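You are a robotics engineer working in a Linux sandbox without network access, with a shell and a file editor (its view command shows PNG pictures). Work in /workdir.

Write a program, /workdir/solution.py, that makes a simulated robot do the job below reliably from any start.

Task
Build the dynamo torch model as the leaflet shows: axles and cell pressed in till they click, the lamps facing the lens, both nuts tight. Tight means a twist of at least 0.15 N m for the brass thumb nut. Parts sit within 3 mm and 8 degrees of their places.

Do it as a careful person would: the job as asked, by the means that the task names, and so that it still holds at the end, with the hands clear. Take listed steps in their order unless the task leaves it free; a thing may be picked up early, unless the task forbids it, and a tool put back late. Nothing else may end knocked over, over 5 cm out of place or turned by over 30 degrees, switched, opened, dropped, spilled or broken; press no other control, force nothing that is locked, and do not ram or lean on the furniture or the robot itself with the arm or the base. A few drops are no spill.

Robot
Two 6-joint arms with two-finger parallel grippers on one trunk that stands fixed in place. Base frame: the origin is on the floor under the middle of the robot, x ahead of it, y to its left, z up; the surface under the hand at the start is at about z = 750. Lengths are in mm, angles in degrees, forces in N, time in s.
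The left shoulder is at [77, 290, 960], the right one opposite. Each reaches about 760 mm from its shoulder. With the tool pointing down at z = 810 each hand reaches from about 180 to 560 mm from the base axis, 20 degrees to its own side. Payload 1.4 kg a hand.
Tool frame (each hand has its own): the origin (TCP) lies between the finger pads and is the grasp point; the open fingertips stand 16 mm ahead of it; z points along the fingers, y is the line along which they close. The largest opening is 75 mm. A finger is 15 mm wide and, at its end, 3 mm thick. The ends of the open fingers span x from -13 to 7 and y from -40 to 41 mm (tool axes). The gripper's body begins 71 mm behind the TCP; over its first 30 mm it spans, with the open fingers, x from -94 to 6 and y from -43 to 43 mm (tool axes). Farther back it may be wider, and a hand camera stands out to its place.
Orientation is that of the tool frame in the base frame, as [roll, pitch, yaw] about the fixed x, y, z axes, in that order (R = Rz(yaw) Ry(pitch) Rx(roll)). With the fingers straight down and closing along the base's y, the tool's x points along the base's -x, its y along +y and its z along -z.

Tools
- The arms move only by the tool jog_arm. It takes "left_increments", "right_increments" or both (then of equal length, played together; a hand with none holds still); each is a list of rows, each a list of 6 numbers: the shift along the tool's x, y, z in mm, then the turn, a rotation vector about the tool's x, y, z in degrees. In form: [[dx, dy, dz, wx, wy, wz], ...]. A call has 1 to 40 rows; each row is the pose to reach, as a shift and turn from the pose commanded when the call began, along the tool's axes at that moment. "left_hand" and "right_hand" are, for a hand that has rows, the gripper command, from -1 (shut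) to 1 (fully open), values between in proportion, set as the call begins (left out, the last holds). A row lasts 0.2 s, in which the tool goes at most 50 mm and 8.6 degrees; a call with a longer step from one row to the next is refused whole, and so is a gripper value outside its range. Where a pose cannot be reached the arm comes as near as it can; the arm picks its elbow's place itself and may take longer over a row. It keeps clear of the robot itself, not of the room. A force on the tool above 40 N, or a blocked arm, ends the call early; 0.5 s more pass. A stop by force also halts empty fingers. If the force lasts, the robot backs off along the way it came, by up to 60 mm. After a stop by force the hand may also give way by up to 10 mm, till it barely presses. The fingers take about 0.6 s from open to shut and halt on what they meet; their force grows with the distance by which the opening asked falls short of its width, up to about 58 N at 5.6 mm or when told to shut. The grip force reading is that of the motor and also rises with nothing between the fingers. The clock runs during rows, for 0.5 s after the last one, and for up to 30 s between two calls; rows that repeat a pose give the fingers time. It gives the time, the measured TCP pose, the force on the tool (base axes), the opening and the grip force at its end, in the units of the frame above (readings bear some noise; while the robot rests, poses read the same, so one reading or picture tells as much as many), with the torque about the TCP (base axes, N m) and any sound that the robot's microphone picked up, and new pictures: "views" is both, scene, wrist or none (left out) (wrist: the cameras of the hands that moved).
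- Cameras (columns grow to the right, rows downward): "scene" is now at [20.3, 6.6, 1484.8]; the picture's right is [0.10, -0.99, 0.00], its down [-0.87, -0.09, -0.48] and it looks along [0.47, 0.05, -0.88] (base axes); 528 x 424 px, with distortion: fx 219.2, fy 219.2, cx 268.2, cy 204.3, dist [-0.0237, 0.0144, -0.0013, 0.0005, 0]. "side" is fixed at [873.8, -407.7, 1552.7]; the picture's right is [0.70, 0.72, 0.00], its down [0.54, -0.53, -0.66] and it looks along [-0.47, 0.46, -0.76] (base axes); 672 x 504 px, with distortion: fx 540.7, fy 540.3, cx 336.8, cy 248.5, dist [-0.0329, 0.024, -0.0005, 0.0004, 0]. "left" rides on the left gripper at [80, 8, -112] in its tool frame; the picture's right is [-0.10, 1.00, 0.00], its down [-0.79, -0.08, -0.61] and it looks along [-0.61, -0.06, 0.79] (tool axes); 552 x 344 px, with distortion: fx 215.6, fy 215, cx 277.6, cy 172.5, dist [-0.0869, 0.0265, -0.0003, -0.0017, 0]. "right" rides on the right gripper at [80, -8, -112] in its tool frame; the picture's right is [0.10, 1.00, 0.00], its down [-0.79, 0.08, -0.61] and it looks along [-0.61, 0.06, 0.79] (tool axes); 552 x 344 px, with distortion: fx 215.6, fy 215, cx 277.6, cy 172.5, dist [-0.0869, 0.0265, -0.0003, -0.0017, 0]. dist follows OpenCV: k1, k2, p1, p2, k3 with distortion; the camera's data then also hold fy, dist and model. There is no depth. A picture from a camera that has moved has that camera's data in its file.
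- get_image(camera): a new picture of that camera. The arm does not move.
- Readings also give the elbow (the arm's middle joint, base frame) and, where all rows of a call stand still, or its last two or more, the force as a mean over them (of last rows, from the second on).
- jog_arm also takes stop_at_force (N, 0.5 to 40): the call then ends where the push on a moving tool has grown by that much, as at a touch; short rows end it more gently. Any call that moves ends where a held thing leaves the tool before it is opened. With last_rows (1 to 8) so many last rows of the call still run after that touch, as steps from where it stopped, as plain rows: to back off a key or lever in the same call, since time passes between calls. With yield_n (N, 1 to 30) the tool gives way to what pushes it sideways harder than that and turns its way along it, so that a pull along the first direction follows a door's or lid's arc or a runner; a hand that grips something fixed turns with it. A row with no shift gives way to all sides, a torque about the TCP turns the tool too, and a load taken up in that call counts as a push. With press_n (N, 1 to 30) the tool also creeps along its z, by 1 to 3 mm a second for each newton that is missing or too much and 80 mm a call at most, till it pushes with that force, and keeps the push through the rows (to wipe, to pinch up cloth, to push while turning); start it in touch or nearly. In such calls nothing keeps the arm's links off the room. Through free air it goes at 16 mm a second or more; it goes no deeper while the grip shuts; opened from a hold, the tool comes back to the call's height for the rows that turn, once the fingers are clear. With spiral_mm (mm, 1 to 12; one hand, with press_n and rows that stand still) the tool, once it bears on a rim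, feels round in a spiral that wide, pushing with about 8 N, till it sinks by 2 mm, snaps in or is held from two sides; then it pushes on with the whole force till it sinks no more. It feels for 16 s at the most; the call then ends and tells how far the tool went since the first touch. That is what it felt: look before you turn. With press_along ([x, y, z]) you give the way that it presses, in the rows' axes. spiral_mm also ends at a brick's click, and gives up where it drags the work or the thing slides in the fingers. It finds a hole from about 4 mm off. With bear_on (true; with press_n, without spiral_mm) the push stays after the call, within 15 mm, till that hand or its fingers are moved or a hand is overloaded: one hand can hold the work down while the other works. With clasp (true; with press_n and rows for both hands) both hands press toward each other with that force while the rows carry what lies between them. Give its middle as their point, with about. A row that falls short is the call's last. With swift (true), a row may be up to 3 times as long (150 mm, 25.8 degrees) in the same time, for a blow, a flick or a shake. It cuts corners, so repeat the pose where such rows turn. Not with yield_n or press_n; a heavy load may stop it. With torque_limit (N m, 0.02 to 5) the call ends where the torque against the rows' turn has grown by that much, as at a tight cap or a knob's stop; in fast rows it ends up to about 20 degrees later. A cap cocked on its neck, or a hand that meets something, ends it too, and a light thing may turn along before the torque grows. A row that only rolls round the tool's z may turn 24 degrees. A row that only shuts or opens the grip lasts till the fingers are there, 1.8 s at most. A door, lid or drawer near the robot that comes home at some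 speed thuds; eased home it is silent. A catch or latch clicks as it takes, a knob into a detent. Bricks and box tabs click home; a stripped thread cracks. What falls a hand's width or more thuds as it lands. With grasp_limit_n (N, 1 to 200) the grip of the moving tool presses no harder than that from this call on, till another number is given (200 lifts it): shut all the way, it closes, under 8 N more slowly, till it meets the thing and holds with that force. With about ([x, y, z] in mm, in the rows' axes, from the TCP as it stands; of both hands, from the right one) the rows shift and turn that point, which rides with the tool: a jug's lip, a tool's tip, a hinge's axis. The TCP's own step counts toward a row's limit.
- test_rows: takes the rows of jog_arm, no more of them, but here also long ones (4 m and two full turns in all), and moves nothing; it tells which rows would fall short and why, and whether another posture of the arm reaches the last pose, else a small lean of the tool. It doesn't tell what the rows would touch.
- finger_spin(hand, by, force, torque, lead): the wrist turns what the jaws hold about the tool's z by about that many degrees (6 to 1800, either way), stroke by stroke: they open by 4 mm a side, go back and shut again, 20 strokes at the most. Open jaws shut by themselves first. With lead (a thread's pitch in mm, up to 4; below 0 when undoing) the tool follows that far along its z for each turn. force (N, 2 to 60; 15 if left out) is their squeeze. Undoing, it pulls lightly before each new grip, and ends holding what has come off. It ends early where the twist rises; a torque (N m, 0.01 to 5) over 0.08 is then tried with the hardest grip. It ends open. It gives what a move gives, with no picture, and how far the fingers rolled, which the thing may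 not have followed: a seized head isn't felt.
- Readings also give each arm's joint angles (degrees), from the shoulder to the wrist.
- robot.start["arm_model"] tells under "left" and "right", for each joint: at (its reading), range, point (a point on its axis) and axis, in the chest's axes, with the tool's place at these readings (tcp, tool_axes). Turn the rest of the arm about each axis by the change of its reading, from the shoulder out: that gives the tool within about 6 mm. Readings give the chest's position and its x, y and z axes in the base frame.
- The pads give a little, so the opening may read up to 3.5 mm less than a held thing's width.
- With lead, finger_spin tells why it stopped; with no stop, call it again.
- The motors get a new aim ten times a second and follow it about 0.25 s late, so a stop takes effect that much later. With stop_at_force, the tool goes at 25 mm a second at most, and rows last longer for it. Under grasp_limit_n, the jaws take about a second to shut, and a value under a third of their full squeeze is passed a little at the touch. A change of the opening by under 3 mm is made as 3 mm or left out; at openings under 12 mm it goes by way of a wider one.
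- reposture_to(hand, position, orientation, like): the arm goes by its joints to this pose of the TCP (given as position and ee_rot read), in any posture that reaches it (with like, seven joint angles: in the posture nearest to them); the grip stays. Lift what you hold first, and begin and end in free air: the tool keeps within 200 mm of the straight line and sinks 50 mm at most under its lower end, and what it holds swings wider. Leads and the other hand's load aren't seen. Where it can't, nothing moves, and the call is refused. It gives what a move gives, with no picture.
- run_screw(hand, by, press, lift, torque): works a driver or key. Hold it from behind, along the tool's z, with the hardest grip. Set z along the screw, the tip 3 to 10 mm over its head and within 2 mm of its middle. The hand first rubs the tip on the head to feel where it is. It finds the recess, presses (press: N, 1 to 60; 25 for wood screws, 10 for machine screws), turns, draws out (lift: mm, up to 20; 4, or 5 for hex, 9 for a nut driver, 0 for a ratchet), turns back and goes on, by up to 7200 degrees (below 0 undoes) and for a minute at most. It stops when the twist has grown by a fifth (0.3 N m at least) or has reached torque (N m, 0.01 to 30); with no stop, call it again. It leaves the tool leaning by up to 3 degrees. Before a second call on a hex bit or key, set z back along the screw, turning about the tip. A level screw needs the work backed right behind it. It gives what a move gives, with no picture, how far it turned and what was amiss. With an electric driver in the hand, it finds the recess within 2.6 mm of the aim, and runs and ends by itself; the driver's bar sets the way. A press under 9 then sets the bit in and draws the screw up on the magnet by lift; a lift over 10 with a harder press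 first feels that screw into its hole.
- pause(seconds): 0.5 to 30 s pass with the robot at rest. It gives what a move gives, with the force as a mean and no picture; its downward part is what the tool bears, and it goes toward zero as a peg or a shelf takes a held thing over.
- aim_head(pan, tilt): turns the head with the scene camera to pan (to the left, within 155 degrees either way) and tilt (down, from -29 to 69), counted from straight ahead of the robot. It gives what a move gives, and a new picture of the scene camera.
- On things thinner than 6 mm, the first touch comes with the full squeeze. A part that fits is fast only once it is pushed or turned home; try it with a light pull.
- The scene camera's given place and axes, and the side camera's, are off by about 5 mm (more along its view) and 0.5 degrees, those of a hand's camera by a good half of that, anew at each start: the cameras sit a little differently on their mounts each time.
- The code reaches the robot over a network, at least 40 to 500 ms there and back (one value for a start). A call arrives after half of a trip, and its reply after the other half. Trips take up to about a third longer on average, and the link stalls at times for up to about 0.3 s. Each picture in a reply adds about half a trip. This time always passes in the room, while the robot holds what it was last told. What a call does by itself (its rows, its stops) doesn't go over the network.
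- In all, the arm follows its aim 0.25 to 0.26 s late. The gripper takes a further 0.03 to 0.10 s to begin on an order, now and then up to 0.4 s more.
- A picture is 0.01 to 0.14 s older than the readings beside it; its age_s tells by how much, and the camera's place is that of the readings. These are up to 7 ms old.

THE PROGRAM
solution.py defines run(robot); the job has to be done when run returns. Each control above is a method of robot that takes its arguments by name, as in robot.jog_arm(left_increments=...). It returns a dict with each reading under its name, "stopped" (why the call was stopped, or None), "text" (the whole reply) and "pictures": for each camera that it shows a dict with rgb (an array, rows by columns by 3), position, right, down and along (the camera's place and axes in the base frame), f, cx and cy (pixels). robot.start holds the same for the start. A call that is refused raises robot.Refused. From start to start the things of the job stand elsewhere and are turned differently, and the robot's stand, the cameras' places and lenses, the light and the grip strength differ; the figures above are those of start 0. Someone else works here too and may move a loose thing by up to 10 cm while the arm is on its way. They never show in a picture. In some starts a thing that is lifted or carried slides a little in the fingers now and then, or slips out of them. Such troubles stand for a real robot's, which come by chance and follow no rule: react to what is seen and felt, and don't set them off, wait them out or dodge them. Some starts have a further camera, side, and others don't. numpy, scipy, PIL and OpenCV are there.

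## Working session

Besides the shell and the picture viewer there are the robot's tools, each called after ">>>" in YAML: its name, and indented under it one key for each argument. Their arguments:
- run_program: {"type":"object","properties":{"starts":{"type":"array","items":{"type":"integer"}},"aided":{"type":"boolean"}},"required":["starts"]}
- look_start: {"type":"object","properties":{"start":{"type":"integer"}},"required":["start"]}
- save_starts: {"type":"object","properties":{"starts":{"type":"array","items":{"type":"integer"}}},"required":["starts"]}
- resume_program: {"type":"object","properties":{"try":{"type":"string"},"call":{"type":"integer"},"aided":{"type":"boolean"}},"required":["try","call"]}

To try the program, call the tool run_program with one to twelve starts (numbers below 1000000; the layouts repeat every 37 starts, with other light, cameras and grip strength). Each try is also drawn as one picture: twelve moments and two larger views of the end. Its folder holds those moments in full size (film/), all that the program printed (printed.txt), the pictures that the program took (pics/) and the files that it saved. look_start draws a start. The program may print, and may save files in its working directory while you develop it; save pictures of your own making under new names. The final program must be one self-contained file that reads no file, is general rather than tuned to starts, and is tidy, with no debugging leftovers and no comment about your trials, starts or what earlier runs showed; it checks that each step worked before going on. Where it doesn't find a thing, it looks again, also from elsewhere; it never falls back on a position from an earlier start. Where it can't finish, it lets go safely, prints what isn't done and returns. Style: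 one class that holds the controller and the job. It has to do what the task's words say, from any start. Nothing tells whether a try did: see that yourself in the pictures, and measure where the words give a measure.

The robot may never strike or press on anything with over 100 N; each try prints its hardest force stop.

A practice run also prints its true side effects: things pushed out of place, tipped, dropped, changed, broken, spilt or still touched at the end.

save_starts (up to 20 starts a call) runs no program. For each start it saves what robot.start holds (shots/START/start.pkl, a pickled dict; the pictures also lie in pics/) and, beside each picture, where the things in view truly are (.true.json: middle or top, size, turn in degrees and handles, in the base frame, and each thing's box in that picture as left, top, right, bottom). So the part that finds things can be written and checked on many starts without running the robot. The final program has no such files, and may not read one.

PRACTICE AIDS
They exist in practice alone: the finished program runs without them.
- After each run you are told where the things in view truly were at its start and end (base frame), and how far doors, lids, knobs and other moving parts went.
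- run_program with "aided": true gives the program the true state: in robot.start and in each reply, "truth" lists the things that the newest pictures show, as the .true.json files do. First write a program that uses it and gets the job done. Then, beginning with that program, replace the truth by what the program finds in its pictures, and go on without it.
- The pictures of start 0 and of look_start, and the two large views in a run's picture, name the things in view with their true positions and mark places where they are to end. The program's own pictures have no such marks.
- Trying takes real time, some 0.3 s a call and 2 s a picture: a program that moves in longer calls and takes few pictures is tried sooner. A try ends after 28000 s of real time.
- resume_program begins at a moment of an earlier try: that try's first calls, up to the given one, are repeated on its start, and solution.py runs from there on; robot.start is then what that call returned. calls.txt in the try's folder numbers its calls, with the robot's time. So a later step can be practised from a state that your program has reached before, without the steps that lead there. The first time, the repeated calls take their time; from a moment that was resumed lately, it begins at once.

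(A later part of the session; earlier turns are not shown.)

```bash
cd /workdir; cat runs/043_start2/log.txt | cut -c1-190
```

```text
holder lens 0.70
holder cover 0.65
found yellow gear [0.68, 0.43, 0.29, 0.23, 0.12, 0.08] m0.68 [476. 517. 770.] t0 flat
   #137 inspected yellow gear m0.87 [476. 517. 767.] t0 
found cell [0.71, 0.25, 0.2, 0.16, 0.13, 0.12] m0.71 [ 281. -126.  772.] t0 flat lead 2.7
   #144 inspected cell m0.63 [ 283. -123.  772.] t0 flat lead 3.4
found lamp board [0.67, 0.34, 0.14, 0.13, 0.1, 0.05] m0.67 [256. -14. 780.] t0 flat
   #150 inspected lamp board m0.57 [255. -13. 781.] t1 
found sleeve [0.68, 0.24, 0.22, 0.21, 0.18, 0.1] m0.68 [456. -73. 784.] t0 flat
   #156 inspected sleeve m1.03 [456. -74. 784.] t0 flat
found reflector [0.65, 0.63, 0.49, 0.32, 0.3, 0.16] m0.65 [395. -77. 778.] t0 flat lead 0.8
   #162 inspected reflector m0.61 [394. -76. 778.] t0 flat lead 7.9
#162 STOCK missing []
#162 t360 cpu45 STEP 0 axle try 0
#162 PLAN axle left SEAT merit 6.0 w8 pitch 15 -> 15 tcp [ 3.  0. 52.] from [492. -19. 760.] to [379. 267. 778.] cpu 0.9
   #166 sight m0.30 [ 1.1  0.3  0.   0.  -0.  -0. ] [([487.0, -20.0, 787.0], 0), ([487.0, -75.0, 787.0], 0)]
#166 SETBACK the axle is no longer where it was
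#169 t379 cpu46 STEP 0 axle try 1
   #176 inspected axle m0.91 [492. -18. 787.] t0 flat
#176 PLAN axle left SEAT merit 6.8 w8 pitch 15 -> 15 tcp [ 3.  0. 37.] from [492. -18. 760.] to [379. 267. 778.] cpu 0.9
   #180 sight m0.56 [ 1.4 -1.8 -0.  -0.  -0.   0. ] [([487.0, -20.0, 787.0], 0), ([487.0, -75.0, 787.0], 0)]
   #187 closed 6.7 54.6
   #190 grip 0.60 n4 [-1.4 -0.1 -0.  -0.   0.1 -0. ]
    landed [ 0.2 -0.5 -2.5 -0.2 -0.1 -0.1] 4.9 s-6
    ENGAGED 0 [ 0.2 -0.6 -2.5 -0.2 -0.1 -0.1]
    slid [ 0.1 -0.6  5.2 -0.2 -0.1 -0. ] [0.3, 0.4, 3.9] [-0.1 -0.5 -7.8  0.2  0.1 -0.3]
   #205 jog_arm t438 {} | heard: snap
    landed [ 0.8 -0.8 -1.1 -0.3 -0.5  0. ] 8.8 s-17
   #208 pressed [-0.3  0.   0.5 -0.4 -0.   0.3]
   #212 verify m0.40 [ 0.4 -0.2 -1.9 -0.7 -1.1  0. ] [([371.0, 265.0, 805.0], 2)]
   #218 verify m1.09 [-0.4  0.5 -0.4  1.2 -0.   0. ] [([371.0, 265.0, 805.0], 2)]
#218 t455 cpu49 STEP 1 axle try 0
#218 PLAN axle left SEAT merit 5.1 w8 pitch 30 -> 30 tcp [-5.  0.  3.] from [492. -75. 814.] to [393. 215. 832.] cpu 0.7
   #221 sight m0.49 [ 4.3  2.7 -0.   0.  -0.   0. ] [([487.0, -75.0, 787.0], 0)]
   #229 closed 6.4 53.4
   #232 grip 0.00 n0 [0. 0. 0. 0. 0. 0.]
    ENGAGED 0 [-0.2 -0.3 -3.  -0.4  0.1  0. ]
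    slid [-0.1 -0.4  4.3 -0.3  0.1  0.2] [0.2, 0.6, 4.0] [ 0.3  0.2 -7.9  1.   0.  -0.1]
   #250 jog_arm t497 {} | heard: snap
    landed [ 0.4 -0.5 -3.  -0.9  0.1  0.7] 8.5 s-21
   #253 pressed [-0.  -0.6 -0.6 -0.4 -0.1  0.3]
   #257 verify m0.49 [-0.4 -0.1  0.1  0.2 -0.8 -0. ] [([371.0, 265.0, 805.0], 2), ([386.0, 213.0, 805.0], 1)]
   #263 verify m1.01 [ 0.3  0.2 -1.3 -0.   0.3 -0. ] [([371.0, 265.0, 805.0], 2), ([386.0, 213.0, 805.0], 1)]
#263 t512 cpu51 STEP 2 axle try 0
#263 PLAN axle right SEAT merit 5.8 w8 pitch 22 -> 22 tcp [-3.  0. 41.] from [ 490. -130.  760.] to [337. 182. 778.] cpu 0.4
   #267 sight m0.44 [-1.   1.1 -0.   0.  -0.  -0. ] []
   #274 closed 6.7 54.0
   #277 grip 0.80 n9 [-1.3  0.1 -0.  -0.  -0.   0. ]
    landed [ 0.1  0.6 -0.   0.1 -0.  -0.1] 0.8 s-4
    landed [ 0.5  1.2 -1.6  0.2 -0.2  0. ] 2.2 s-10
    landed [ 0.   0.4 -0.8 -0.  -0.   0. ] 2.1 s-6
    landed [-0.1  0.5  0.2  0.4 -0.1 -0.2] 1.7 s-7
    landed [ 0.3 -0.8  0.3  0.1 -0.2 -0. ] 3.0 s-5
    landed [ 0.3  0.7  0.8  0.2 -0.2  0.4] 1.5 s-6
    landed [ 0.2  0.5  0.1  0.1 -0.1 -0.1] 0.9 s-6
    landed [-0.  -1.   0.  -0.2  0.1  0.1] 4.1 s-4
#348 SETBACK the axle did not go in
#350 t616 cpu53 STEP 2 axle try 1
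#350 PLAN axle right SEAT merit 6.0 w8 pitch 23 -> 22 tcp [-3.  0. 41.] from [ 489. -128.  760.] to [337. 182. 778.] cpu 0.4
   #352 grip 0.75 n9 [ 0.5  0.   0.   0.   0.  -0. ]
    landed [-0.   0.7 -0.3 -0.1  0.   0.1] 0.3 s-4
    landed [-0.3  0.6 -0.1  0.1 -0.1  0. ] 1.2 s-6
    landed [-0.   1.1 -0.   0.3  0.2  0.1] 2.1 s-8
    landed [-0.1 -0.7 -0.  -0.4  0.2 -0.1] -0.2 s-5
    landed [ 0.4 -0.3  1.  -0.1 -0.   0.1] 0.6 s-6
    landed [-0.4  0.8 -0.4  0.2  0.   0. ] 1.2 s-4
    landed [ 1.   0.1 -0.3 -0.2 -0.2  0. ] 2.5 s-7
    landed [-0.5  0.6 -0.5  0.3 -0.1  0. ] 1.6 s-4
#421 SETBACK the axle did not go in
#423 t694 cpu55 STEP 2 axle try 2
#423 PLAN axle right SEAT merit 5.5 w8 pitch 23 -> 22 tcp [-3.  0. 41.] from [ 489. -128.  760.] to [337. 182. 778.] cpu 0.4
   #425 grip 0.81 n9 [-0.   0.1  0.  -0.  -0.   0. ]
    landed [ 0.   0.2 -0.5  0.  -0.1  0.1] 1.7 s-7
    landed [-0.1  0.1  0.8  0.1 -0.   0.1] 1.6 s-4
    landed [ 0.5  0.2  0.4 -0.  -0.3  0.1] 2.8 s-7
    landed [-0.1  0.3  0.3  0.2 -0.2 -0. ] -0.1 s-4
    landed [ 0.9  0.2  1.4 -0.1  0.  -0.1] 0.6 s-4
    landed [ 0.8  1.6  0.3  0.2 -0.2  0.2] 2.4 s-5
    landed [ 1.   1.   0.5  0.4 -0.4  0.1] -0.4 s-5
    landed [ 0.9  0.9 -0.8 -0.  -0.1  0. ] 2.3 s-5
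#495 SETBACK the axle did not go in
#497 t771 cpu57 STEP 2 axle try 3
#497 PLAN axle right RELAY (direct 3.3) merit 5.8 w8 pitch 23 -> 23 tcp [-3.  0. 41.] from [ 489. -128.  760.] to [ 426. -104.  760.] cpu 2.9
   #499 grip 0.90 n11 [-0.2  0.1  0.  -0.  -0.1  0. ]
    landed [ 1.  -0.1  0.9  0.  -0.1 -0.1] 3.4 s-5
   #516 inspected axle m1.10 [ 426. -104.  787.] t0 flat
#516 PLAN axle right SEAT merit 8.3 w8 pitch 22 -> 22 tcp [-3.  0. 48.] from [ 426. -104.  760.] to [336. 182. 778.] cpu 0.5
   #519 sight m0.45 [ 0.1  0.6  0.   0.  -0.   0. ] []
   #527 closed 7.0 54.6
   #530 grip 0.70 n10 [ 0.6  0.2  0.  -0.   0.   0. ]
    ENGAGED 0 [ 0.3 -0.4 -3.1 -0.  -0.  -0.1]
    slid [ 0.2 -0.   3.2  0.2 -0.1 -0.1] [0.9, -0.7, 5.0] [ 1.1 -0.2 -9.6 -0.  -0.5 -0.1]
   #549 jog_arm t850 {} | heard: snap
    landed [ 0.4  0.5 -1.5  0.2 -0.3 -0.2] 8.3 s-26
   #552 pressed [ 0.2 -0.1 -0.4 -0.   0.1  0.1]
   #556 verify m0.96 [-0.6 -0.  -1.  -0.1  1.   0. ] [([386.0, 213.0, 805.0], 0)]
#556 t856 cpu62 STEP 3 coil try 0
#556 PLAN coil left SEAT merit 5.0 w44 pitch 0 -> 0 tcp [ -0.   0. -10.] from [399. 412. 771.] to [392. 216. 797.] cpu 0.1
   #560 sight m1.10 [ 0.9 -0.3 -0.  -0.   0.   0. ] [([392.0, 410.0, 766.0], 0)]
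   #565 closed 42.9 54.0
   #570 lean 0.61 [ 1.44 -0.02] tilt 1.4 [0]
   #572 grip 0.67 n169 [-0.5 -0.   0.1  0.   0.3  0. ]
    ENGAGED 0 [-0.1 -0.1 -3.8  0.   0.1 -0. ]
    slid [ 0.9  1.1 -0.1 -0.1 -0.2  0.1] [0.1, -0.5, 3.2] [-0.   0.  -6.1  0.2  0.  -0.1]
   #590 pressed [ 0.9  1.1 -0.1 -0.1 -0.2  0.1]
   #594 verify m0.77 [ 0.1  0.3  0.4  0.2  0.  -0. ] [([386.0, 213.0, 792.0], 0)]
#594 t909 cpu63 STEP 4 black pinion try 0
#594 PLAN black pinion left SEAT merit 6.5 w23 pitch 0 -> 0 tcp [-0.  0.  2.] from [377. 537. 784.] to [379. 268. 809.] cpu 0.2
   #597 sight m1.40 [-0.2  0.5  0.  -0.  -0.   0. ] [([367.0, 535.0, 772.0], 0)]
   #605 closed 22.3 54.3
   #610 lean 0.62 [-1.38 -0.85] tilt 1.8 [1]
   #612 grip 0.60 n47 [ 0. -0. -0. -0.  0. -0.]
    ENGAGED 0 [ 0.3 -0.2 -3.2  0.1  0.4  0.2]
    slid [-0.4 -0.7 -0.5 -0.1 -0.2 -0.1] [-0.4, -0.1, 6.1] [-0.1  0.1 -6.9  0.1  0.6  0.5]
   #630 pressed [-0.4 -0.7 -0.5 -0.1 -0.2 -0.1]
   #634 verify m0.85 [-0.2 -0.2 -0.6 -0.   0.1  0. ] [([371.0, 264.0, 798.0], 0)]
#634 t960 cpu65 STEP 5 lever try 0
   #640 inspected lever m0.87 [262. 470. 765.] t0 flat
#640 PLAN lever left SEAT merit 3.8 w14 pitch 23 -> 22 tcp [-37. -13.  23.] from [215. 444. 760.] to [337. 181. 786.] cpu 0.1
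   #643 sight m0.36 [ 0.6  2.3  0.  -0.  -0.  -0.3] [([254.0, 465.0, 765.0], 0)]
#643 SETBACK the lever is no longer where it was
#646 t977 cpu65 STEP 5 lever try 1
   #652 inspected lever m1.07 [263. 470. 765.] t0 flat
#652 PLAN lever left SEAT merit 4.0 w14 pitch 23 -> 22 tcp [-37. -13.  21.] from [216. 445. 760.] to [337. 181. 786.] cpu 0.0
   #655 sight m0.38 [ 0.1  2.   0.  -0.  -0.  -0.3] [([254.0, 465.0, 765.0], 0)]
#655 SETBACK the lever is no longer where it was
#658 t996 cpu66 STEP 5 lever try 2
   #664 inspected lever m0.93 [263. 470. 765.] t0 flat
#664 PLAN lever left RELAY (direct 3.4) merit 4.0 w14 pitch 8 -> 8 tcp [-20.  -7.  22.] from [216. 445. 760.] to [474. 363. 760.] cpu 0.3
   #667 sight m0.85 [-0.7 -0.1  0.  -0.  -0.   0.2] [([254.0, 465.0, 765.0], 0)]
   #672 closed 13.0 53.6
   #675 grip 0.56 n95 [ 0.4 -0.1 -0.3  0.2 -0.3  0.3]
    landed [-0.4  0.1 -1.1 -0.  -0.   0. ] 1.8 s-5
   #693 inspected lever m0.93 [469. 416. 763.] t0 
#693 PLAN lever left RELAY (direct 2.4) merit 4.2 w14 pitch 7 -> 8 tcp [-29. -10.  24.] from [474. 363. 758.] to [263. 495. 760.] cpu 0.3
   #696 sight m0.71 [ 0.3 -0.4  0.   0.  -0.  -0.1] [([462.0, 413.0, 765.0], 0)]
   #701 closed 13.0 54.5
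   #704 grip 0.72 n165 [-0.4 -0.1 -0.3  0.3 -0.9  0.2]
    landed [ 0.5 -0.1 -0.3  0.   0.  -0.1] 4.0 s-4
   #722 inspected lever m0.78 [300. 458. 765.] t0 flat
#722 PLAN lever left SEAT merit 4.6 w14 pitch 7 -> 8 tcp [-29. -10.  22.] from [263. 496. 760.] to [337. 181. 786.] cpu 0.0
   #725 sight m0.49 [ 1.6 -0.1  0.   0.   0.  -0.1] [([291.0, 454.0, 765.0], 0)]
   #729 closed 13.0 54.1
   #734 lean 0.73 [ 1.18 -0.64] tilt 1.6 []
   #736 grip 0.75 n240 [-0.4  0.  -0.4 -0.1  0.3  0.2]
    ENGAGED 0 [-0.8 -0.2 -3.3  0.2  0.3 -0. ]
    slid [ 1.7 -1.   2.  -0.3 -0.2  0.1] [-0.5, 0.3, 4.7] [-0.   0.3 -7.   0.1  0.1 -0.4]
   #753 pressed [ 1.7 -1.   2.  -0.3 -0.2  0.1]
   #757 verify m1.08 [ 0.4 -0.3  1.3  0.3  0.2 -0.1] [([332.0, 232.0, 791.0], 0)]
#757 t1136 cpu71 STEP 6 flywheel try 0
#757 PLAN flywheel left SEAT merit 5.3 w54 pitch 0 -> 0 tcp [-0.  0. -7.] from [530. 384. 772.] to [393. 215. 809.] cpu 0.1
   #760 sight m1.16 [ 2.1 -1.6 -0.  -0.   0.  -0. ] [([522.0, 382.0, 766.0], 0)]
   #763 closed 52.8 53.8
   #766 case 0.71 [ 0.3  1.6 -1.3  0.3 -0.1  0.5]
   #768 case 0.72 [-0.5 -1.8  1.1 -0.1 -0.2  0. ]
   #768 lean 0.63 [ 0.55 -1.26] tilt 1.5 [0]
   #770 grip 0.84 n121 [-0.4 -0.2  0.4 -0.   0.7 -0. ]
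    landed [-0.2 -0.6  0.8 -0.4 -0.3  0.1] 4.9 s-6
    ENGAGED 1 [-1.2  0.9 -3.8  0.1  0.1  0. ]
    slid [-0.4 -1.6  0.7 -0.1 -0.1 -0.2] [-0.8, 0.1, 3.8] [-0.1  0.  -5.9 -0.2  0.4  0.3]
   #794 pressed [-0.4 -1.6  0.7 -0.1 -0.1 -0.2]
   #798 verify m1.32 [-0.4 -0.3  0.6 -0.5 -0.2  0. ] [([386.0, 212.0, 803.0], 0)]
#798 t1189 cpu72 STEP 7 yellow gear try 0
   #804 inspected yellow gear m0.56 [477. 516. 768.] t4 
#804 PLAN yellow gear left RELAY (direct 2.6) merit 4.1 w22 pitch 4 -> 0 tcp [ 0.  0. 26.] from [477. 517. 759.] to [290. 427. 760.] cpu 0.4
   #807 sight m0.68 [0.4 0.3 0.  0.  0.  0. ] [([467.0, 515.0, 769.0], 0)]
   #810 closed 20.3 53.6
   #813 grip 0.49 n135 [ 0.4 -0.1 -0.4 -0.   5.4 -0. ]
    landed [ 0.3  0.3 -0.2  0.1  0.1  0.1] 5.9 s-7
   #832 inspected yellow gear m0.82 [292. 428. 769.] t0 flat
#832 PLAN yellow gear left SEAT merit 5.6 w22 pitch 0 -> 0 tcp [ 0.  0. 26.] from [292. 428. 760.] to [379. 267. 810.] cpu 0.0
   #835 sight m0.91 [-1.3 -0.6  0.  -0.   0.   0. ] [([282.0, 425.0, 769.0], 0)]
   #840 closed 20.3 53.8
   #845 lean 0.56 [-1.11  2.09] tilt 2.3 [1]
   #847 grip 0.46 n128 [ 0.  -0.3 -0.2  0.   0.3  0. ]
    landed [ 0.1  0.5 -0.2 -0.  -0.3  0.1] 3.8 s-4
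    ENGAGED 1 [-0.5 -0.7 -3.1 -0.1  0.  -0.2]
    slid [-1.1  0.8 -0.5 -0.  -0.  -0.1] [-1.0, 0.1, 4.1] [-0.   0.7 -5.8  0.2 -0.1  0.5]
   #869 pressed [-1.1  0.8 -0.5 -0.  -0.  -0.1]
   #873 verify m0.99 [-1.4  0.9  2.   0.1  0.2 -0. ] [([371.0, 265.0, 819.0], 0)]
#873 t1284 cpu75 STEP 8 white pinion try 0
#873 PLAN white pinion left SEAT merit 5.4 w22 pitch 0 -> 0 tcp [-0.  0. -9.] from [233. 237. 774.] to [393. 214. 823.] cpu 0.1
   #876 sight m0.85 [-0.4 -0.4  0.   0.   0.   0. ] [([226.0, 234.0, 767.0], 0)]
   #882 closed 21.5 53.4
   #885 case 0.80 [-0.4  2.3 -0.  -0.   0.1  0.1]
   #887 lean 0.75 [-0.06 -0.  ] tilt 0.1 [0]
   #889 grip 0.50 n38 [-0.4 -0.1 -0.  -0.  -0.1  0. ]
    ENGAGED 0 [-0.1 -0.5 -4.  -0.2 -0.2 -0.2]
    slid [ 1.1 -0.5 -1.5 -0.  -0.   0.1] [0.0, 0.5, 6.3] [-0.1  0.1 -7.5  0.2 -0.1  0.1]
   #904 pressed [ 1.1 -0.5 -1.5 -0.  -0.   0.1]
   #908 verify m0.89 [-0.4 -0.1  0.2 -0.1 -0.1  0. ] [([387.0, 213.0, 816.0], 0)]
#908 t1324 cpu76 STEP 9 switch try 0
#908 PLAN switch left SEAT merit 5.8 w24 pitch 0 -> 0 tcp [-0. -3. 30.] from [242.  87. 760.] to [337. 139. 785.] cpu 0.1
   #911 sight m1.17 [ 0.9 -0.2 -0.  -0.  -0.  -0. ] [([237.0, 84.0, 770.0], 0)]
   #915 closed 23.2 54.1
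   #918 grip 0.58 n27 [-0.2 -0.  -0.  -0.   0.   0. ]
    ENGAGED 0 [-0.3  0.3 -4.5 -0.   0.2 -0.8]
    slid [ 0.  -0.2 -2.2  0.  -0.1 -0. ] [0.8, 0.8, 6.3] [ 0.5  0.6 -5.6  0.2  0.   0.3]
   #930 pressed [ 0.  -0.2 -2.2  0.  -0.1 -0. ]
   #934 verify m0.98 [ 0.1  0.  -0.4  0.   0.1  0. ] [([330.0, 136.0, 796.0], 0)]
#934 t1352 cpu77 STEP 10 cell try 0
#934 PLAN cell left SEAT merit 5.8 w22 pitch 0 -> 0 tcp [ 0.  0. 29.] from [ 283. -123.  760.] to [401. 166. 786.] cpu 0.1
   #937 sight m0.59 [ 1.4 -0.6 -0.  -0.   0.   0. ] []
   #940 closed 20.6 53.9
   #943 grip 0.53 n47 [-1.3 -0.  -0.  -0.  -0.1  0. ]
    landed [ 1.  -0.6 -3.4 -0.2 -0.2 -0.1] 2.5 s-7
    ENGAGED 0 [ 1.  -0.7 -3.4 -0.2 -0.2 -0.1]
    slid [ 1.1 -0.7  3.3 -0.2 -0.  -0. ] [-0.3, 0.1, 5.3] [ -0.9   0.9 -10.5   0.8   0.7   0.2]
   #962 jog_arm t1386 {} | heard: snap
    landed [ 1.2 -0.3 -3.  -0.2 -0.3  0. ] 11.5 s-22
   #965 pressed [ 0.9 -0.6 -1.4 -0.2 -0.2 -0. ]
   #969 verify m0.52 [-0.1 -0.  -2.1  0.   0.  -0. ] []
   #975 verify m0.84 [-0.1  0.7  0.9 -0.2 -0.6  0. ] []
#975 t1402 cpu79 STEP 11 lamp board try 0
   #982 inspected lamp board m0.80 [256. -14. 782.] t1 
#982 PLAN lamp board left RELAY (direct 3.2) merit 4.7 w50 pitch 15 -> 15 tcp [-2.  0. 38.] from [257. -12. 761.] to [378. 508. 760.] cpu 0.7
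   #986 sight m0.91 [ 1.3  2.  -0.  -0.   0.  -0.1] [([251.0, -16.0, 780.0], 0)]
   #992 closed 49.0 54.2
   #995 grip 0.65 n118 [ 0.3  0.1  0.  -0.1 -1.2 -0.1]
    landed [ 1.2  0.4 -0.   0.1 -0.2 -0.1] 5.0 s-4
   #1012 inspected lamp board m1.13 [382. 508. 780.] t0 flat
#1012 PLAN lamp board left SEAT merit 6.4 w50 pitch 0 -> 0 tcp [-1.  0. 38.] from [379. 509. 760.] to [373. 112. 786.] cpu 0.1
   #1015 sight m1.01 [-0.1  0.2 -0.  -0.  -0.   0. ] [([373.0, 505.0, 780.0], 0)]
   #1022 closed 49.0 54.2
   #1025 grip 0.34 n59 [-0.9  0.1 -0.  -0.   0.   0.6]
    ENGAGED 0 [ 0.8  0.6 -3.8 -0.1 -0.3 -0.1]
    slid [ 0.2  0.3 -0.4 -0.   0.3 -0.1] [-0.4, -0.5, 5.2] [-0.4 -0.3 -6.6  0.1 -0.   0. ]
   #1037 pressed [ 0.2  0.3 -0.4 -0.   0.3 -0.1]
   #1041 verify m0.84 [-0.   0.4 -1.5  0.9  0.   1.5] [([367.0, 106.0, 806.0], 0)]
#1041 t1504 cpu83 STEP 12 reflector try 0
#1041 PLAN reflector right SEAT merit 6.3 w50 pitch 7 -> 7 tcp [ 6. -0. 38.] from [394. -76. 760.] to [373.  85. 786.] cpu 0.4
   #1045 sight m1.14 [ 0.8  0.6  0.  -0.   0.   0.1] [([391.0, -77.0, 778.0], 0)]
   #1052 closed 49.0 54.4
   #1055 grip 0.88 n69 [-0.7  0.  -0.1  0.   0.2 -0.1]
    landed [-0.8  0.1 -0.3  0.1  0.1  0.2] 2.0 s-5
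    ENGAGED 1 [ 0.5 -0.4 -3.8 -0.1  0.  -0.3]
    slid [ 0.4  0.1 -0.   0.2 -0.2 -0.2] [0.4, 0.5, 2.5] [-0.4  0.3 -6.8  0.1  0.1  0.3]
   #1076 pressed [ 0.4  0.1 -0.   0.2 -0.2 -0.2]
   #1080 verify m1.34 [-0.2  0.1  1.3  0.6 -0.2 -0.1] [([366.0, 83.0, 804.0], 0)]
#1080 t1556 cpu85 STEP 13 lens try 0
#1080 PLAN lens left SEAT merit 6.0 w50 pitch 14 -> 15 tcp [-2.  0.  2.] from [ 340. -146.  800.] to [372.  63. 826.] cpu 0.6
   #1084 sight m0.96 [ 2.9  2.9 -0.  -0.  -0.  -0. ] [([337.0, -145.0, 780.0], 0)]
   #1090 closed 49.0 54.0
   #1093 grip 0.54 n52 [-3.4  0.1 -0.1  0.  -0.   0.1]
    ENGAGED 0 [ 0.1 -0.8 -3.2 -0.3 -0.1 -0.3]
    slid [ 0.6 -1.  -2.8 -0.  -0.1  0.1] [0.3, -0.5, 3.7] [-0.2 -0.1 -6.3  0.5  0.  -0.3]
   #1106 pressed [ 0.6 -1.  -2.8 -0.  -0.1  0.1]
   #1110 verify m0.70 [ 0.1 -0.  -0.3  0.   0.   0. ] [([367.0, 62.0, 806.0], 0)]
#1110 t1600 cpu86 STEP 14 sleeve try 0
#1110 PLAN sleeve left SEAT merit 6.5 w16 pitch 0 -> 0 tcp [-0.  0. 13.] from [344. -58. 808.] to [375. 326. 832.] cpu 0.8
   #1113 sight m1.01 [ 0.7  0.7 -0.  -0.   0.   0. ] [([339.0, -59.0, 784.0], 0)]
   #1124 closed 14.8 54.2
   #1127 grip 0.87 n41 [-1.2 -0.  -0.   0.   0.1  0. ]
    ENGAGED 0 [-0.6 -0.6 -3.3  0.   0.  -0.1]
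    slid [-1.1 -1.9  0.2 -0.1  0.1 -0. ] [-1.0, 0.1, 4.8] [-0.1 -0.3 -6.  -0.5  0.3 -0.1]
   #1148 pressed [-1.1 -1.9  0.2 -0.1  0.1 -0. ]
   #1152 verify m0.47 [-0.3  0.  -1.3  0.1  0.  -0. ] [([367.0, 322.0, 810.0], 0)]
   #1158 verify m0.90 [-0.2 -0.8  0.   0.3  0.2  0. ] [([367.0, 322.0, 810.0], 0)]
#1158 t1658 cpu89 STEP 15 sleeve try 0
#1158 PLAN sleeve right SEAT merit 5.8 w16 pitch 22 -> 22 tcp [-4.  0. 30.] from [456. -74. 760.] to [374. 135. 785.] cpu 0.4
   #1162 sight m1.19 [-0.   0.3 -0.  -0.   0.   0. ] [([452.0, -75.0, 784.0], 0)]
   #1170 closed 14.8 54.0
   #1173 grip 0.76 n34 [ 0.9 -0.1  0.1  0.  -0.1 -0. ]
   #1173 case 0.74 [-1.3  0.7  1.5 -0.1  0.2 -0.2]
    landed [0.2 0.7 1.  0.2 0.1 0. ] -0.9 s-5
    ENGAGED 1 [-0.3 -1.  -5.2 -0.1 -0.1 -0.2]
    slid [ 0.2  0.5 49.5  0.2 -0.3  0.1] [0.5, -0.1, -0.5] [-0.5 -0.4 -7.2 -0.4  0.6  0.3]
    slid [ 1.2 -0.  47.7  0.2 -0.3  0. ] [-0.6, -0.8, 2.0] [ 0.2  0.1 -7.8 -0.1  0.6  0.5]
    slid [ 2.  -0.3 47.6 -0.  -0.2 -0.3] [-0.6, -1.6, 2.0] [ 0.  -0.1 -9.4 -0.1  0.2  0.6]
    slid [ 2.3 -0.7 47.5 -0.2 -0.1 -0.2] [-0.5, -1.3, 2.0] [ 0.3 -0.2 -9.4  0.1  0.1  0.5]
    slid [ 2.2 -0.3 47.2  0.2 -0.2  0.2] [0.4, -0.3, 1.9] [ -0.    0.1 -11.7  -0.3   0.5   0.3]
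    slid [ 2.3 -0.3 47.8  0.3 -0.2 -0.2] [0.9, 0.7, 2.4] [ -0.    0.1 -10.1  -0.5   0.2   0.5]
#1220 SETBACK the sleeve did not go in
#1222 t1774 cpu91 STEP 15 sleeve try 1
#1222 PLAN sleeve right SEAT merit 5.8 w16 pitch 22 -> 22 tcp [-4.  0. 30.] from [456. -73. 760.] to [372. 136. 786.] cpu 0.3
   #1224 grip 0.72 n31 [-0.4  0.1 -0.   0.   0.2 -0. ]
    ENGAGED 0 [ 0.1  0.1 -5.2  0.1 -0.1  0.2]
    slid [ 1.2 -0.3  0.1  0.  -0.   0. ] [-0.9, -1.2, 3.7] [  0.2  -0.3 -10.4  -0.1   0.1  -0.4]
   #1254 pressed [ 1.2 -0.3  0.1  0.  -0.   0. ]
   #1258 verify m0.77 [ 0.   0.1 -0.8 -0.   0.3 -0. ] [([368.0, 133.0, 810.0], 0)]
#1258 t1811 cpu93 STEP 16 cover try 0
#1258 PLAN cover left SEAT merit 6.3 w54 pitch 1 -> 0 tcp [-0.  0. -9.] from [498. 197. 779.] to [373. 231. 839.] cpu 1.3
   #1262 sight m0.68 [ 0.6  1.1  0.   0.  -0.   0.1] [([492.0, 195.0, 776.0], 0)]
   #1270 closed 53.1 53.7
   #1273 grip 0.80 n115 [-0.  -0.1  0.2 -0.  -0.4  0.2]
    ENGAGED 0 [ 0.2  0.8 -3.8  0.  -0.  -0.1]
    slid [ 0.4  0.8  0.5 -0.  -0.1 -0. ] [-1.1, 0.6, 6.0] [-0.1 -0.2 -7.6 -0.1 -0.  -0.2]
   #1286 pressed [ 0.4  0.8  0.5 -0.  -0.1 -0. ]
   #1290 verify m1.31 [ 0.1 -0.1  0.6 -0.2 -0.   0. ] [([368.0, 227.0, 836.0], 0)]
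#1290 t1856 cpu95 STEP 17 nut try 0
   #1297 inspected nut m0.98 [ 288. -200.  760.] t6 
#1297 PLAN nut left SEAT merit 5.7 w24 pitch 0 -> 0 tcp [ 0.  0. 23.] from [258. -76. 760.] to [376. 326. 844.] cpu 0.1
   #1301 sight m0.71 [ 2.5  0.3 -0.   0.   0.  -0. ] []
   #1307 closed 23.2 54.0
   #1310 grip 0.73 n52 [-0.4 -0.2 -0.1 -0.   0.  -0. ]
    ENGAGED 0 [-0.5 -0.3 -3.  -0.   0.2 -0. ]
    slid [ 1.  -0.2 -1.6  0.1 -0.1  0.1] [1.0, -0.5, 5.9] [-0.2 -0.3 -9.4  0.  -0.1 -0.2]
   #1323 pressed [ 1.  -0.2 -1.6  0.1 -0.1  0.1]
   #1327 verify m1.35 [-0.1 -0.2 -0.2 -0.3  0.7  0. ] []
   #1397 jog_arm t2128 {'torque_limit': 0.25} | stopped in row 4 (left hand): the torque grew by the amount asked; the commanded pose is now the measured one
   #1416 twists [0.14 0.17 0.22 0.26 0.24 0.21 0.24 0.22 0.1  0.17 0.23 0.26 0.32 0.35 0.35]
   #1420 case 0.75 [ 0.5  1.8 -0.8  0.1 -0.1 -0.1]
   #1420 verify m1.28 [-0.1 -0.  -0.4 -0.  -0.  -0. ] []
#1420 t2155 cpu98 STEP 18 nut try 0
#1420 PLAN nut right RELAY (direct 1.9) merit 3.9 w24 pitch 6 -> 8 tcp [-1.  0. 23.] from [ 287. -200.  752.] to [248. 117. 760.] cpu 0.5
   #1424 sight m0.65 [ 1.2 -0.4 -0.   0.  -0.  -0. ] []
   #1432 closed 23.5 54.1
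   #1435 grip 0.79 n55 [ 0.2  0.1  0.  -0.  -2.4  0. ]
    landed [ 0.2 -0.6  1.9 -0.2  0.1 -0.2] 3.4 s-7
   #1454 inspected nut m0.95 [250. 118. 768.] t0 flat
#1454 PLAN nut left SEAT merit 5.7 w24 pitch 0 -> 0 tcp [ 0.  0. 23.] from [250. 118. 760.] to [375. 135. 842.] cpu 0.1
   #1457 sight m0.66 [ 0.   0.2  0.  -0.  -0.   0. ] []
   #1460 closed 23.8 53.8
   #1463 grip 0.60 n44 [ 0.5 -0.1 -0.   0.  -0.1  0. ]
    ENGAGED 0 [ 0.8  0.4 -4.7  0.2 -0.   0.1]
    slid [ 0.7  0.1  0.4 -0.1 -0.2 -0.1] [0.8, 0.0, 3.7] [-0.6 -0.8 -5.5 -0.1  0.2 -0.1]
   #1473 pressed [ 0.7  0.1  0.4 -0.1 -0.2 -0.1]
   #1477 verify m1.27 [0.  0.2 0.8 0.1 0.1 0. ] []
   #1551 jog_arm t2454 {'torque_limit': 0.25} | stopped in row 10 (left hand): the torque grew by the amount asked; the commanded pose is now the measured one
   #1564 twists [0.18 0.18 0.15 0.15 0.08 0.19 0.26 0.38 0.37]
   #1568 verify m1.38 [ 0.1 -0.  -0.5 -0.   0.  -0. ] []
END #1570 t2480 cpu101
```

View /workdir/runs/043_start2/film.png

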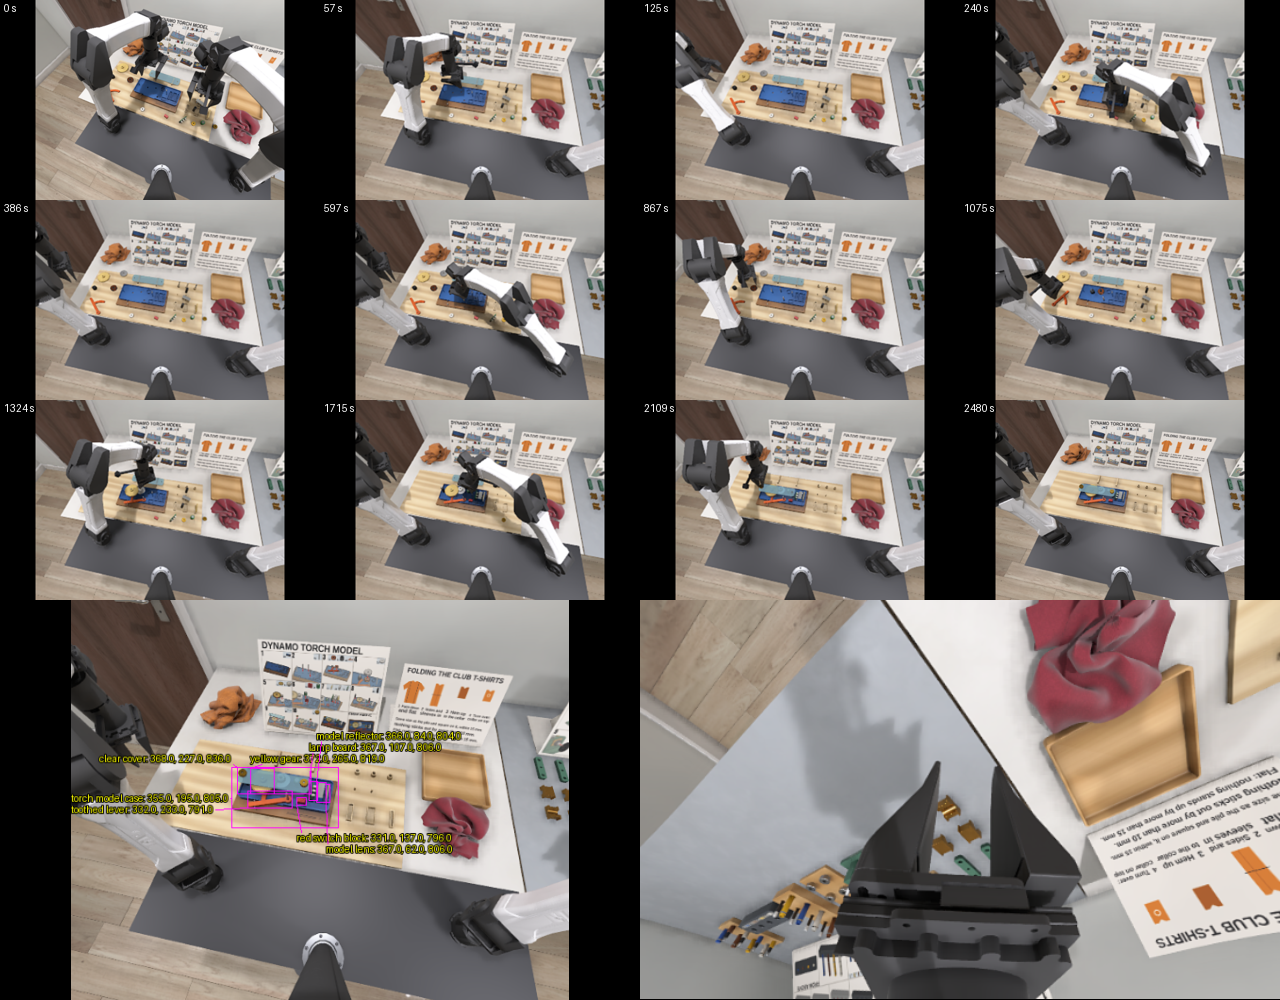

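```bash
cd /workdir; ls -la --time-style=full-iso runs/043_start2/st | awk '{print $7,$9}' | cut -c1-8,19- | tr '\n' ' '; ls -la --time-style=full-iso runs/043_start2/ | head -20; du -sh runs; df -h . | tail -1; grep -E "^start|RELAY|SETBACK|Error|merit (-|0|1\.)" o1.txt | cut -c1-150
```

```text
  22:48:46 . 23:09:22 .. 21:38:22 s0162.pkl 21:38:37 s0169.pkl 21:39:10 s0188.pkl 21:40:07 s0218.pkl 21:40:28 s0230.pkl 21:41:28 s0263.pkl 21:41:45 s0275.pkl 21:44:33 s0350.pkl 21:47:11 s0423.pkl 21:49:50 s0497.pkl 21:50:51 s0528.pkl 21:51:52 s0556.pkl 21:52:08 s0566.pkl 21:53:03 s0594.pkl 21:53:17 s0606.pkl 21:54:18 s0634.pkl 21:54:33 s0646.pkl 21:54:49 s0658.pkl 21:56:29 s0730.pkl 21:57:51 s0757.pkl 21:58:05 s0764.pkl 21:59:22 s0798.pkl 22:00:19 s0841.pkl 22:01:43 s0873.pkl 22:01:53 s0883.pkl 22:03:09 s0908.pkl 22:03:18 s0916.pkl 22:04:08 s0934.pkl 22:04:16 s0941.pkl 22:07:37 s0975.pkl 22:08:54 s1023.pkl 22:09:55 s1041.pkl 22:10:12 s1053.pkl 22:11:52 s1080.pkl 22:12:11 s1091.pkl 22:13:24 s1110.pkl 22:13:40 s1125.pkl 22:15:29 s1158.pkl 22:15:47 s1171.pkl 22:23:20 s1222.pkl 22:26:13 s1258.pkl 22:26:35 s1271.pkl 22:27:59 s1290.pkl 22:28:27 s1308.pkl 22:47:48 s1420.pkl 22:48:46 s1461.pkl 21:36:37 v0131.pkl total 1480
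drwxr-xr-x  6 agent agent    4096 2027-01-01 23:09:22.386317306 +0000 .
drwxr-xr-x 75 agent agent    4096 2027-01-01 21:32:28.286072077 +0000 ..
-rw-r--r--  1 agent agent   33166 1970-01-01 00:00:00.000000000 +0000 calls.txt
drwxr-xr-x  2 agent agent   12288 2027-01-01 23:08:32.618315207 +0000 dbg
drwxr-xr-x  2 agent agent    4096 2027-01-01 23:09:22.254317300 +0000 film
-rw-r--r--  1 agent agent 1391121 1970-01-01 00:00:00.000000000 +0000 film.png
-rw-r--r--  1 agent agent   20486 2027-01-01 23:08:36.422315367 +0000 log.txt
drwxr-xr-x  2 agent agent   20480 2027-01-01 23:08:32.530368745 +0000 pics
-rw-r--r--  1 agent agent      20 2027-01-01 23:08:36.420324257 +0000 printed.txt
-rw-r--r--  1 agent agent     120 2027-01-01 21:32:28.291182203 +0000 solution.py
drwxr-xr-x  2 agent agent    4096 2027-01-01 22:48:46.424467617 +0000 st
2.7G	runs
/dev/vda        252G  4.3G   77G   6% /
start 1 []
#0 PLAN black pinion left SEAT merit 1.9 w23 pitch 29 -> 60 tcp [11.  0.  6.] from [187. 502. 762.] to [383. 222. 810.] cpu 3.5
#0 PLAN switch left SEAT merit -inf w24 pitch 6 -> 180 tcp [ -0.  -3. -12.] from [225.   8. 781.] to [340.  94. 786.] cpu 4.2
SETBACK no way to move the switch
#0 PLAN cell left RELAY (direct -inf) merit 0.8 w22 pitch 39 -> 38 tcp [-10.   0.   4.] from [ 325. -246.  761.] to [387. 439. 771.] cpu 2.1
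#0 PLAN sleeve left SEAT merit -inf w16 pitch 95 -> 0 tcp [ -0.   0. -10.] from [336.  -2. 781.] to [377.  90. 834.] cpu 0.2
SETBACK no way to move the sleeve
start 3 []
#0 PLAN black pinion left SEAT merit -inf w23 pitch 93 -> 0 tcp [ -0.   0. -10.] from [568. 477. 756.] to [381. 171. 810.] cpu 0.1
SETBACK no way to move the black pinion
#0 PLAN reflector right RELAY (direct -inf) merit 0.2 w50 pitch 7 -> 8 tcp [-15.   0.   4.] from [ 387. -299.  763.] to [ 428. -216.  770.] cpu 3.5
#0 PLAN reflector right RELAY (direct -inf) merit 1.6 w50 pitch 45 -> 45 tcp [-12.   0.  38.] from [ 428. -216.  770.] to [ 250. -130.  760.] cpu 2.3
#0 PLAN nut right RELAY (direct 3.1) merit 4.2 w24 pitch 0 -> 0 tcp [ 0.  0. 23.] from [ 321. -297.  750.] to [ 230. -160.  760.] cpu 0.7
start 6 []
#0 PLAN white pinion left SEAT merit -inf w22 pitch 89 -> 0 tcp [ -0.   0. -11.] from [ 325. -244.  769.] to [280.  31. 823.] cpu 0.1
SETBACK no way to move the white pinion
#0 PLAN switch left SEAT merit -inf w24 pitch 2 -> 180 tcp [ -0.  -3. -12.] from [ 203. -191.  780.] to [335. 108. 786.] cpu 4.3
SETBACK no way to move the switch
#0 PLAN cell right RELAY (direct -inf) merit -1.0 w22 pitch 15 -> 22 tcp [-12.   0.   0.] from [ 350. -378.  762.] to [256. 230. 771.] cpu 3.6
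#0 PLAN cell left RELAY (direct -inf) merit 0.5 w22 pitch 37 -> 52 tcp [-12.   0.  21.] from [256. 230. 771.] to [389. 343. 760.] cpu 2.5
#0 PLAN lamp board right RELAY (direct -inf) merit 4.7 w50 pitch 2 -> 0 tcp [-1.  0. 38.] from [ 340. -147.  762.] to [ 412. -124.  760.] cpu 0.5
start 8 []
#0 PLAN switch right RELAY (direct -inf) merit -2.5 w14 pitch 53 -> 38 tcp [17.  0. -3.] from [617. -81. 779.] to [ 324. -159.  772.] cpu 3.8
#0 PLAN switch right RELAY (direct -inf) merit 0.5 w14 pitch 0 -> 0 tcp [14.  0.  5.] from [ 324. -159.  772.] to [333.  71. 772.] cpu 2.2
#0 PLAN switch left RELAY (direct -inf) merit 1.5 w14 pitch 38 -> 52 tcp [-15.   0.  21.] from [333.  71. 772.] to [371. 401. 760.] cpu 1.7
#0 PLAN lamp board right RELAY (direct -inf) merit 3.4 w50 pitch 30 -> 30 tcp [-5.  0. 37.] from [ 469. -104.  760.] to [318. 239. 760.] cpu 0.8
#0 PLAN nut right RELAY (direct 1.9) merit 4.0 w24 pitch 12 -> 15 tcp [-3.  0. 22.] from [ 307. -297.  752.] to [310. 172. 760.] cpu 0.6
start 9 []
#0 PLAN white pinion left RELAY (direct -inf) merit 1.0 w22 pitch 6 -> 0 tcp [-10.   0.  10.] from [496. 321. 771.] to [240. -48. 771.] cpu 2.6
#0 PLAN switch left SEAT merit -inf w24 pitch 5 -> 180 tcp [ -0.  -3. -12.] from [ 207. -121.  783.] to [329. -13. 786.] cpu 4.5
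SETBACK no way to move the switch
#0 PLAN cell right RELAY (direct 0.6) merit 0.6 w22 pitch 1 -> 0 tcp [-13.   0.  12.] from [ 284. -370.  760.] to [ 262. -297.  771.] cpu 2.2
#0 PLAN reflector left RELAY (direct -inf) merit 4.1 w50 pitch 27 -> 30 tcp [-8.  0. 37.] from [182. 337. 759.] to [261. 375. 760.] cpu 0.8
#0 PLAN nut left SEAT merit -inf w24 pitch 82 -> 180 tcp [-0.  0. -4.] from [ 192. -233.  773.] to [366. -17. 844.] cpu 0.1
SETBACK no way to move the nut
start 16 []
#0 PLAN switch left RELAY (direct -inf) merit 0.4 w24 pitch 8 -> 8 tcp [ 0. 16.  8.] from [232.  76. 757.] to [279. 452. 767.] cpu 2.3
#0 PLAN switch left SEAT merit 1.9 w24 pitch 37 -> 52 tcp [ -0. -16.  25.] from [279. 452. 767.] to [387. 134. 786.] cpu 1.5
start 25 []
#0 PLAN black pinion left RELAY (direct 1.1) merit 1.5 w23 pitch 0 -> 0 tcp [-10.   0.  12.] from [293. 533. 761.] to [241. 494. 771.] cpu 3.4
#0 PLAN reflector left RELAY (direct -inf) merit 0.3 w50 pitch 30 -> 30 tcp [-14.   0.  -0.] from [ 256. -248.  762.] to [267. 392. 770.] cpu 3.0
#0 PLAN reflector left RELAY (direct -inf) merit 1.8 w50 pitch 37 -> 52 tcp [-15.   0.  32.] from [267. 392. 770.] to [303. 389. 760.] cpu 1.8
start 29 []
#0 PLAN black pinion left RELAY (direct -inf) merit 1.5 w23 pitch 16 -> 0 tcp [-13.   0.  19.] from [388. 539. 760.] to [256. 466. 771.] cpu 3.3
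#0 PLAN lever left RELAY (direct -inf) merit 3.4 w14 pitch 1 -> 0 tcp [-18.  -6.  22.] from [218. 401. 761.] to [270. 465. 760.] cpu 0.3
#0 PLAN cell right RELAY (direct -inf) merit 0.1 w22 pitch 5 -> 0 tcp [-10.   0.  12.] from [ 445. -245.  762.] to [ 456. -142.  771.] cpu 2.4
#0 PLAN cell right SEAT merit 1.6 w22 pitch 30 -> 60 tcp [-11.   0.  25.] from [ 456. -142.  771.] to [403. 117. 786.] cpu 1.7
#0 PLAN lamp board left RELAY (direct -inf) merit 3.0 w50 pitch 15 -> 15 tcp [ 4. -0. 48.] from [251. -68. 759.] to [243. 454. 760.] cpu 0.8
#0 PLAN sleeve right RELAY (direct -inf) merit 0.6 w16 pitch 1 -> 0 tcp [-13.   0.  13.] from [ 477. -282.  757.] to [205. -27. 768.] cpu 7.7
#0 PLAN nut left RELAY (direct -1.6) merit 1.7 w24 pitch 15 -> 8 tcp [-13.   0.   7.] from [ 395. -149.  773.] to [247. -75. 772.] cpu 1.2
start 31 []
#0 PLAN white pinion left SEAT merit -inf w22 pitch 83 -> 0 tcp [ -0.   0. -11.] from [656. 341. 758.] to [353.  30. 823.] cpu 0.1
SETBACK no way to move the white pinion
#0 PLAN switch right RELAY (direct -inf) merit 1.2 w14 pitch 27 -> 52 tcp [20. -0. 25.] from [ 306. -180.  769.] to [ 352. -167.  760.] cpu 1.6
#0 PLAN reflector right RELAY (direct -inf) merit 3.4 w20 pitch 10 -> 15 tcp [-0. -8. 38.] from [ 475. -350.  759.] to [ 372. -267.  760.] cpu 0.7
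start 32 []
#0 PLAN white pinion right RELAY (direct -inf) merit 0.7 w22 pitch 4 -> 17 tcp [13.  0.  8.] from [240.  55. 759.] to [ 509. -300.  771.] cpu 2.9
#0 PLAN switch left RELAY (direct -inf) merit 0.5 w14 pitch 51 -> 38 tcp [15.  0. -1.] from [303. -69. 782.] to [300.  98. 772.] cpu 2.1
#0 PLAN switch left RELAY (direct -inf) merit 2.0 w14 pitch 52 -> 38 tcp [13.  0. 23.] from [300.  98. 772.] to [453. 378. 760.] cpu 1.2
#0 PLAN cell right RELAY (direct -inf) merit 0.7 w22 pitch 20 -> 23 tcp [12.  0. 23.] from [ 417. -348.  763.] to [310. 238. 771.] cpu 2.1
```

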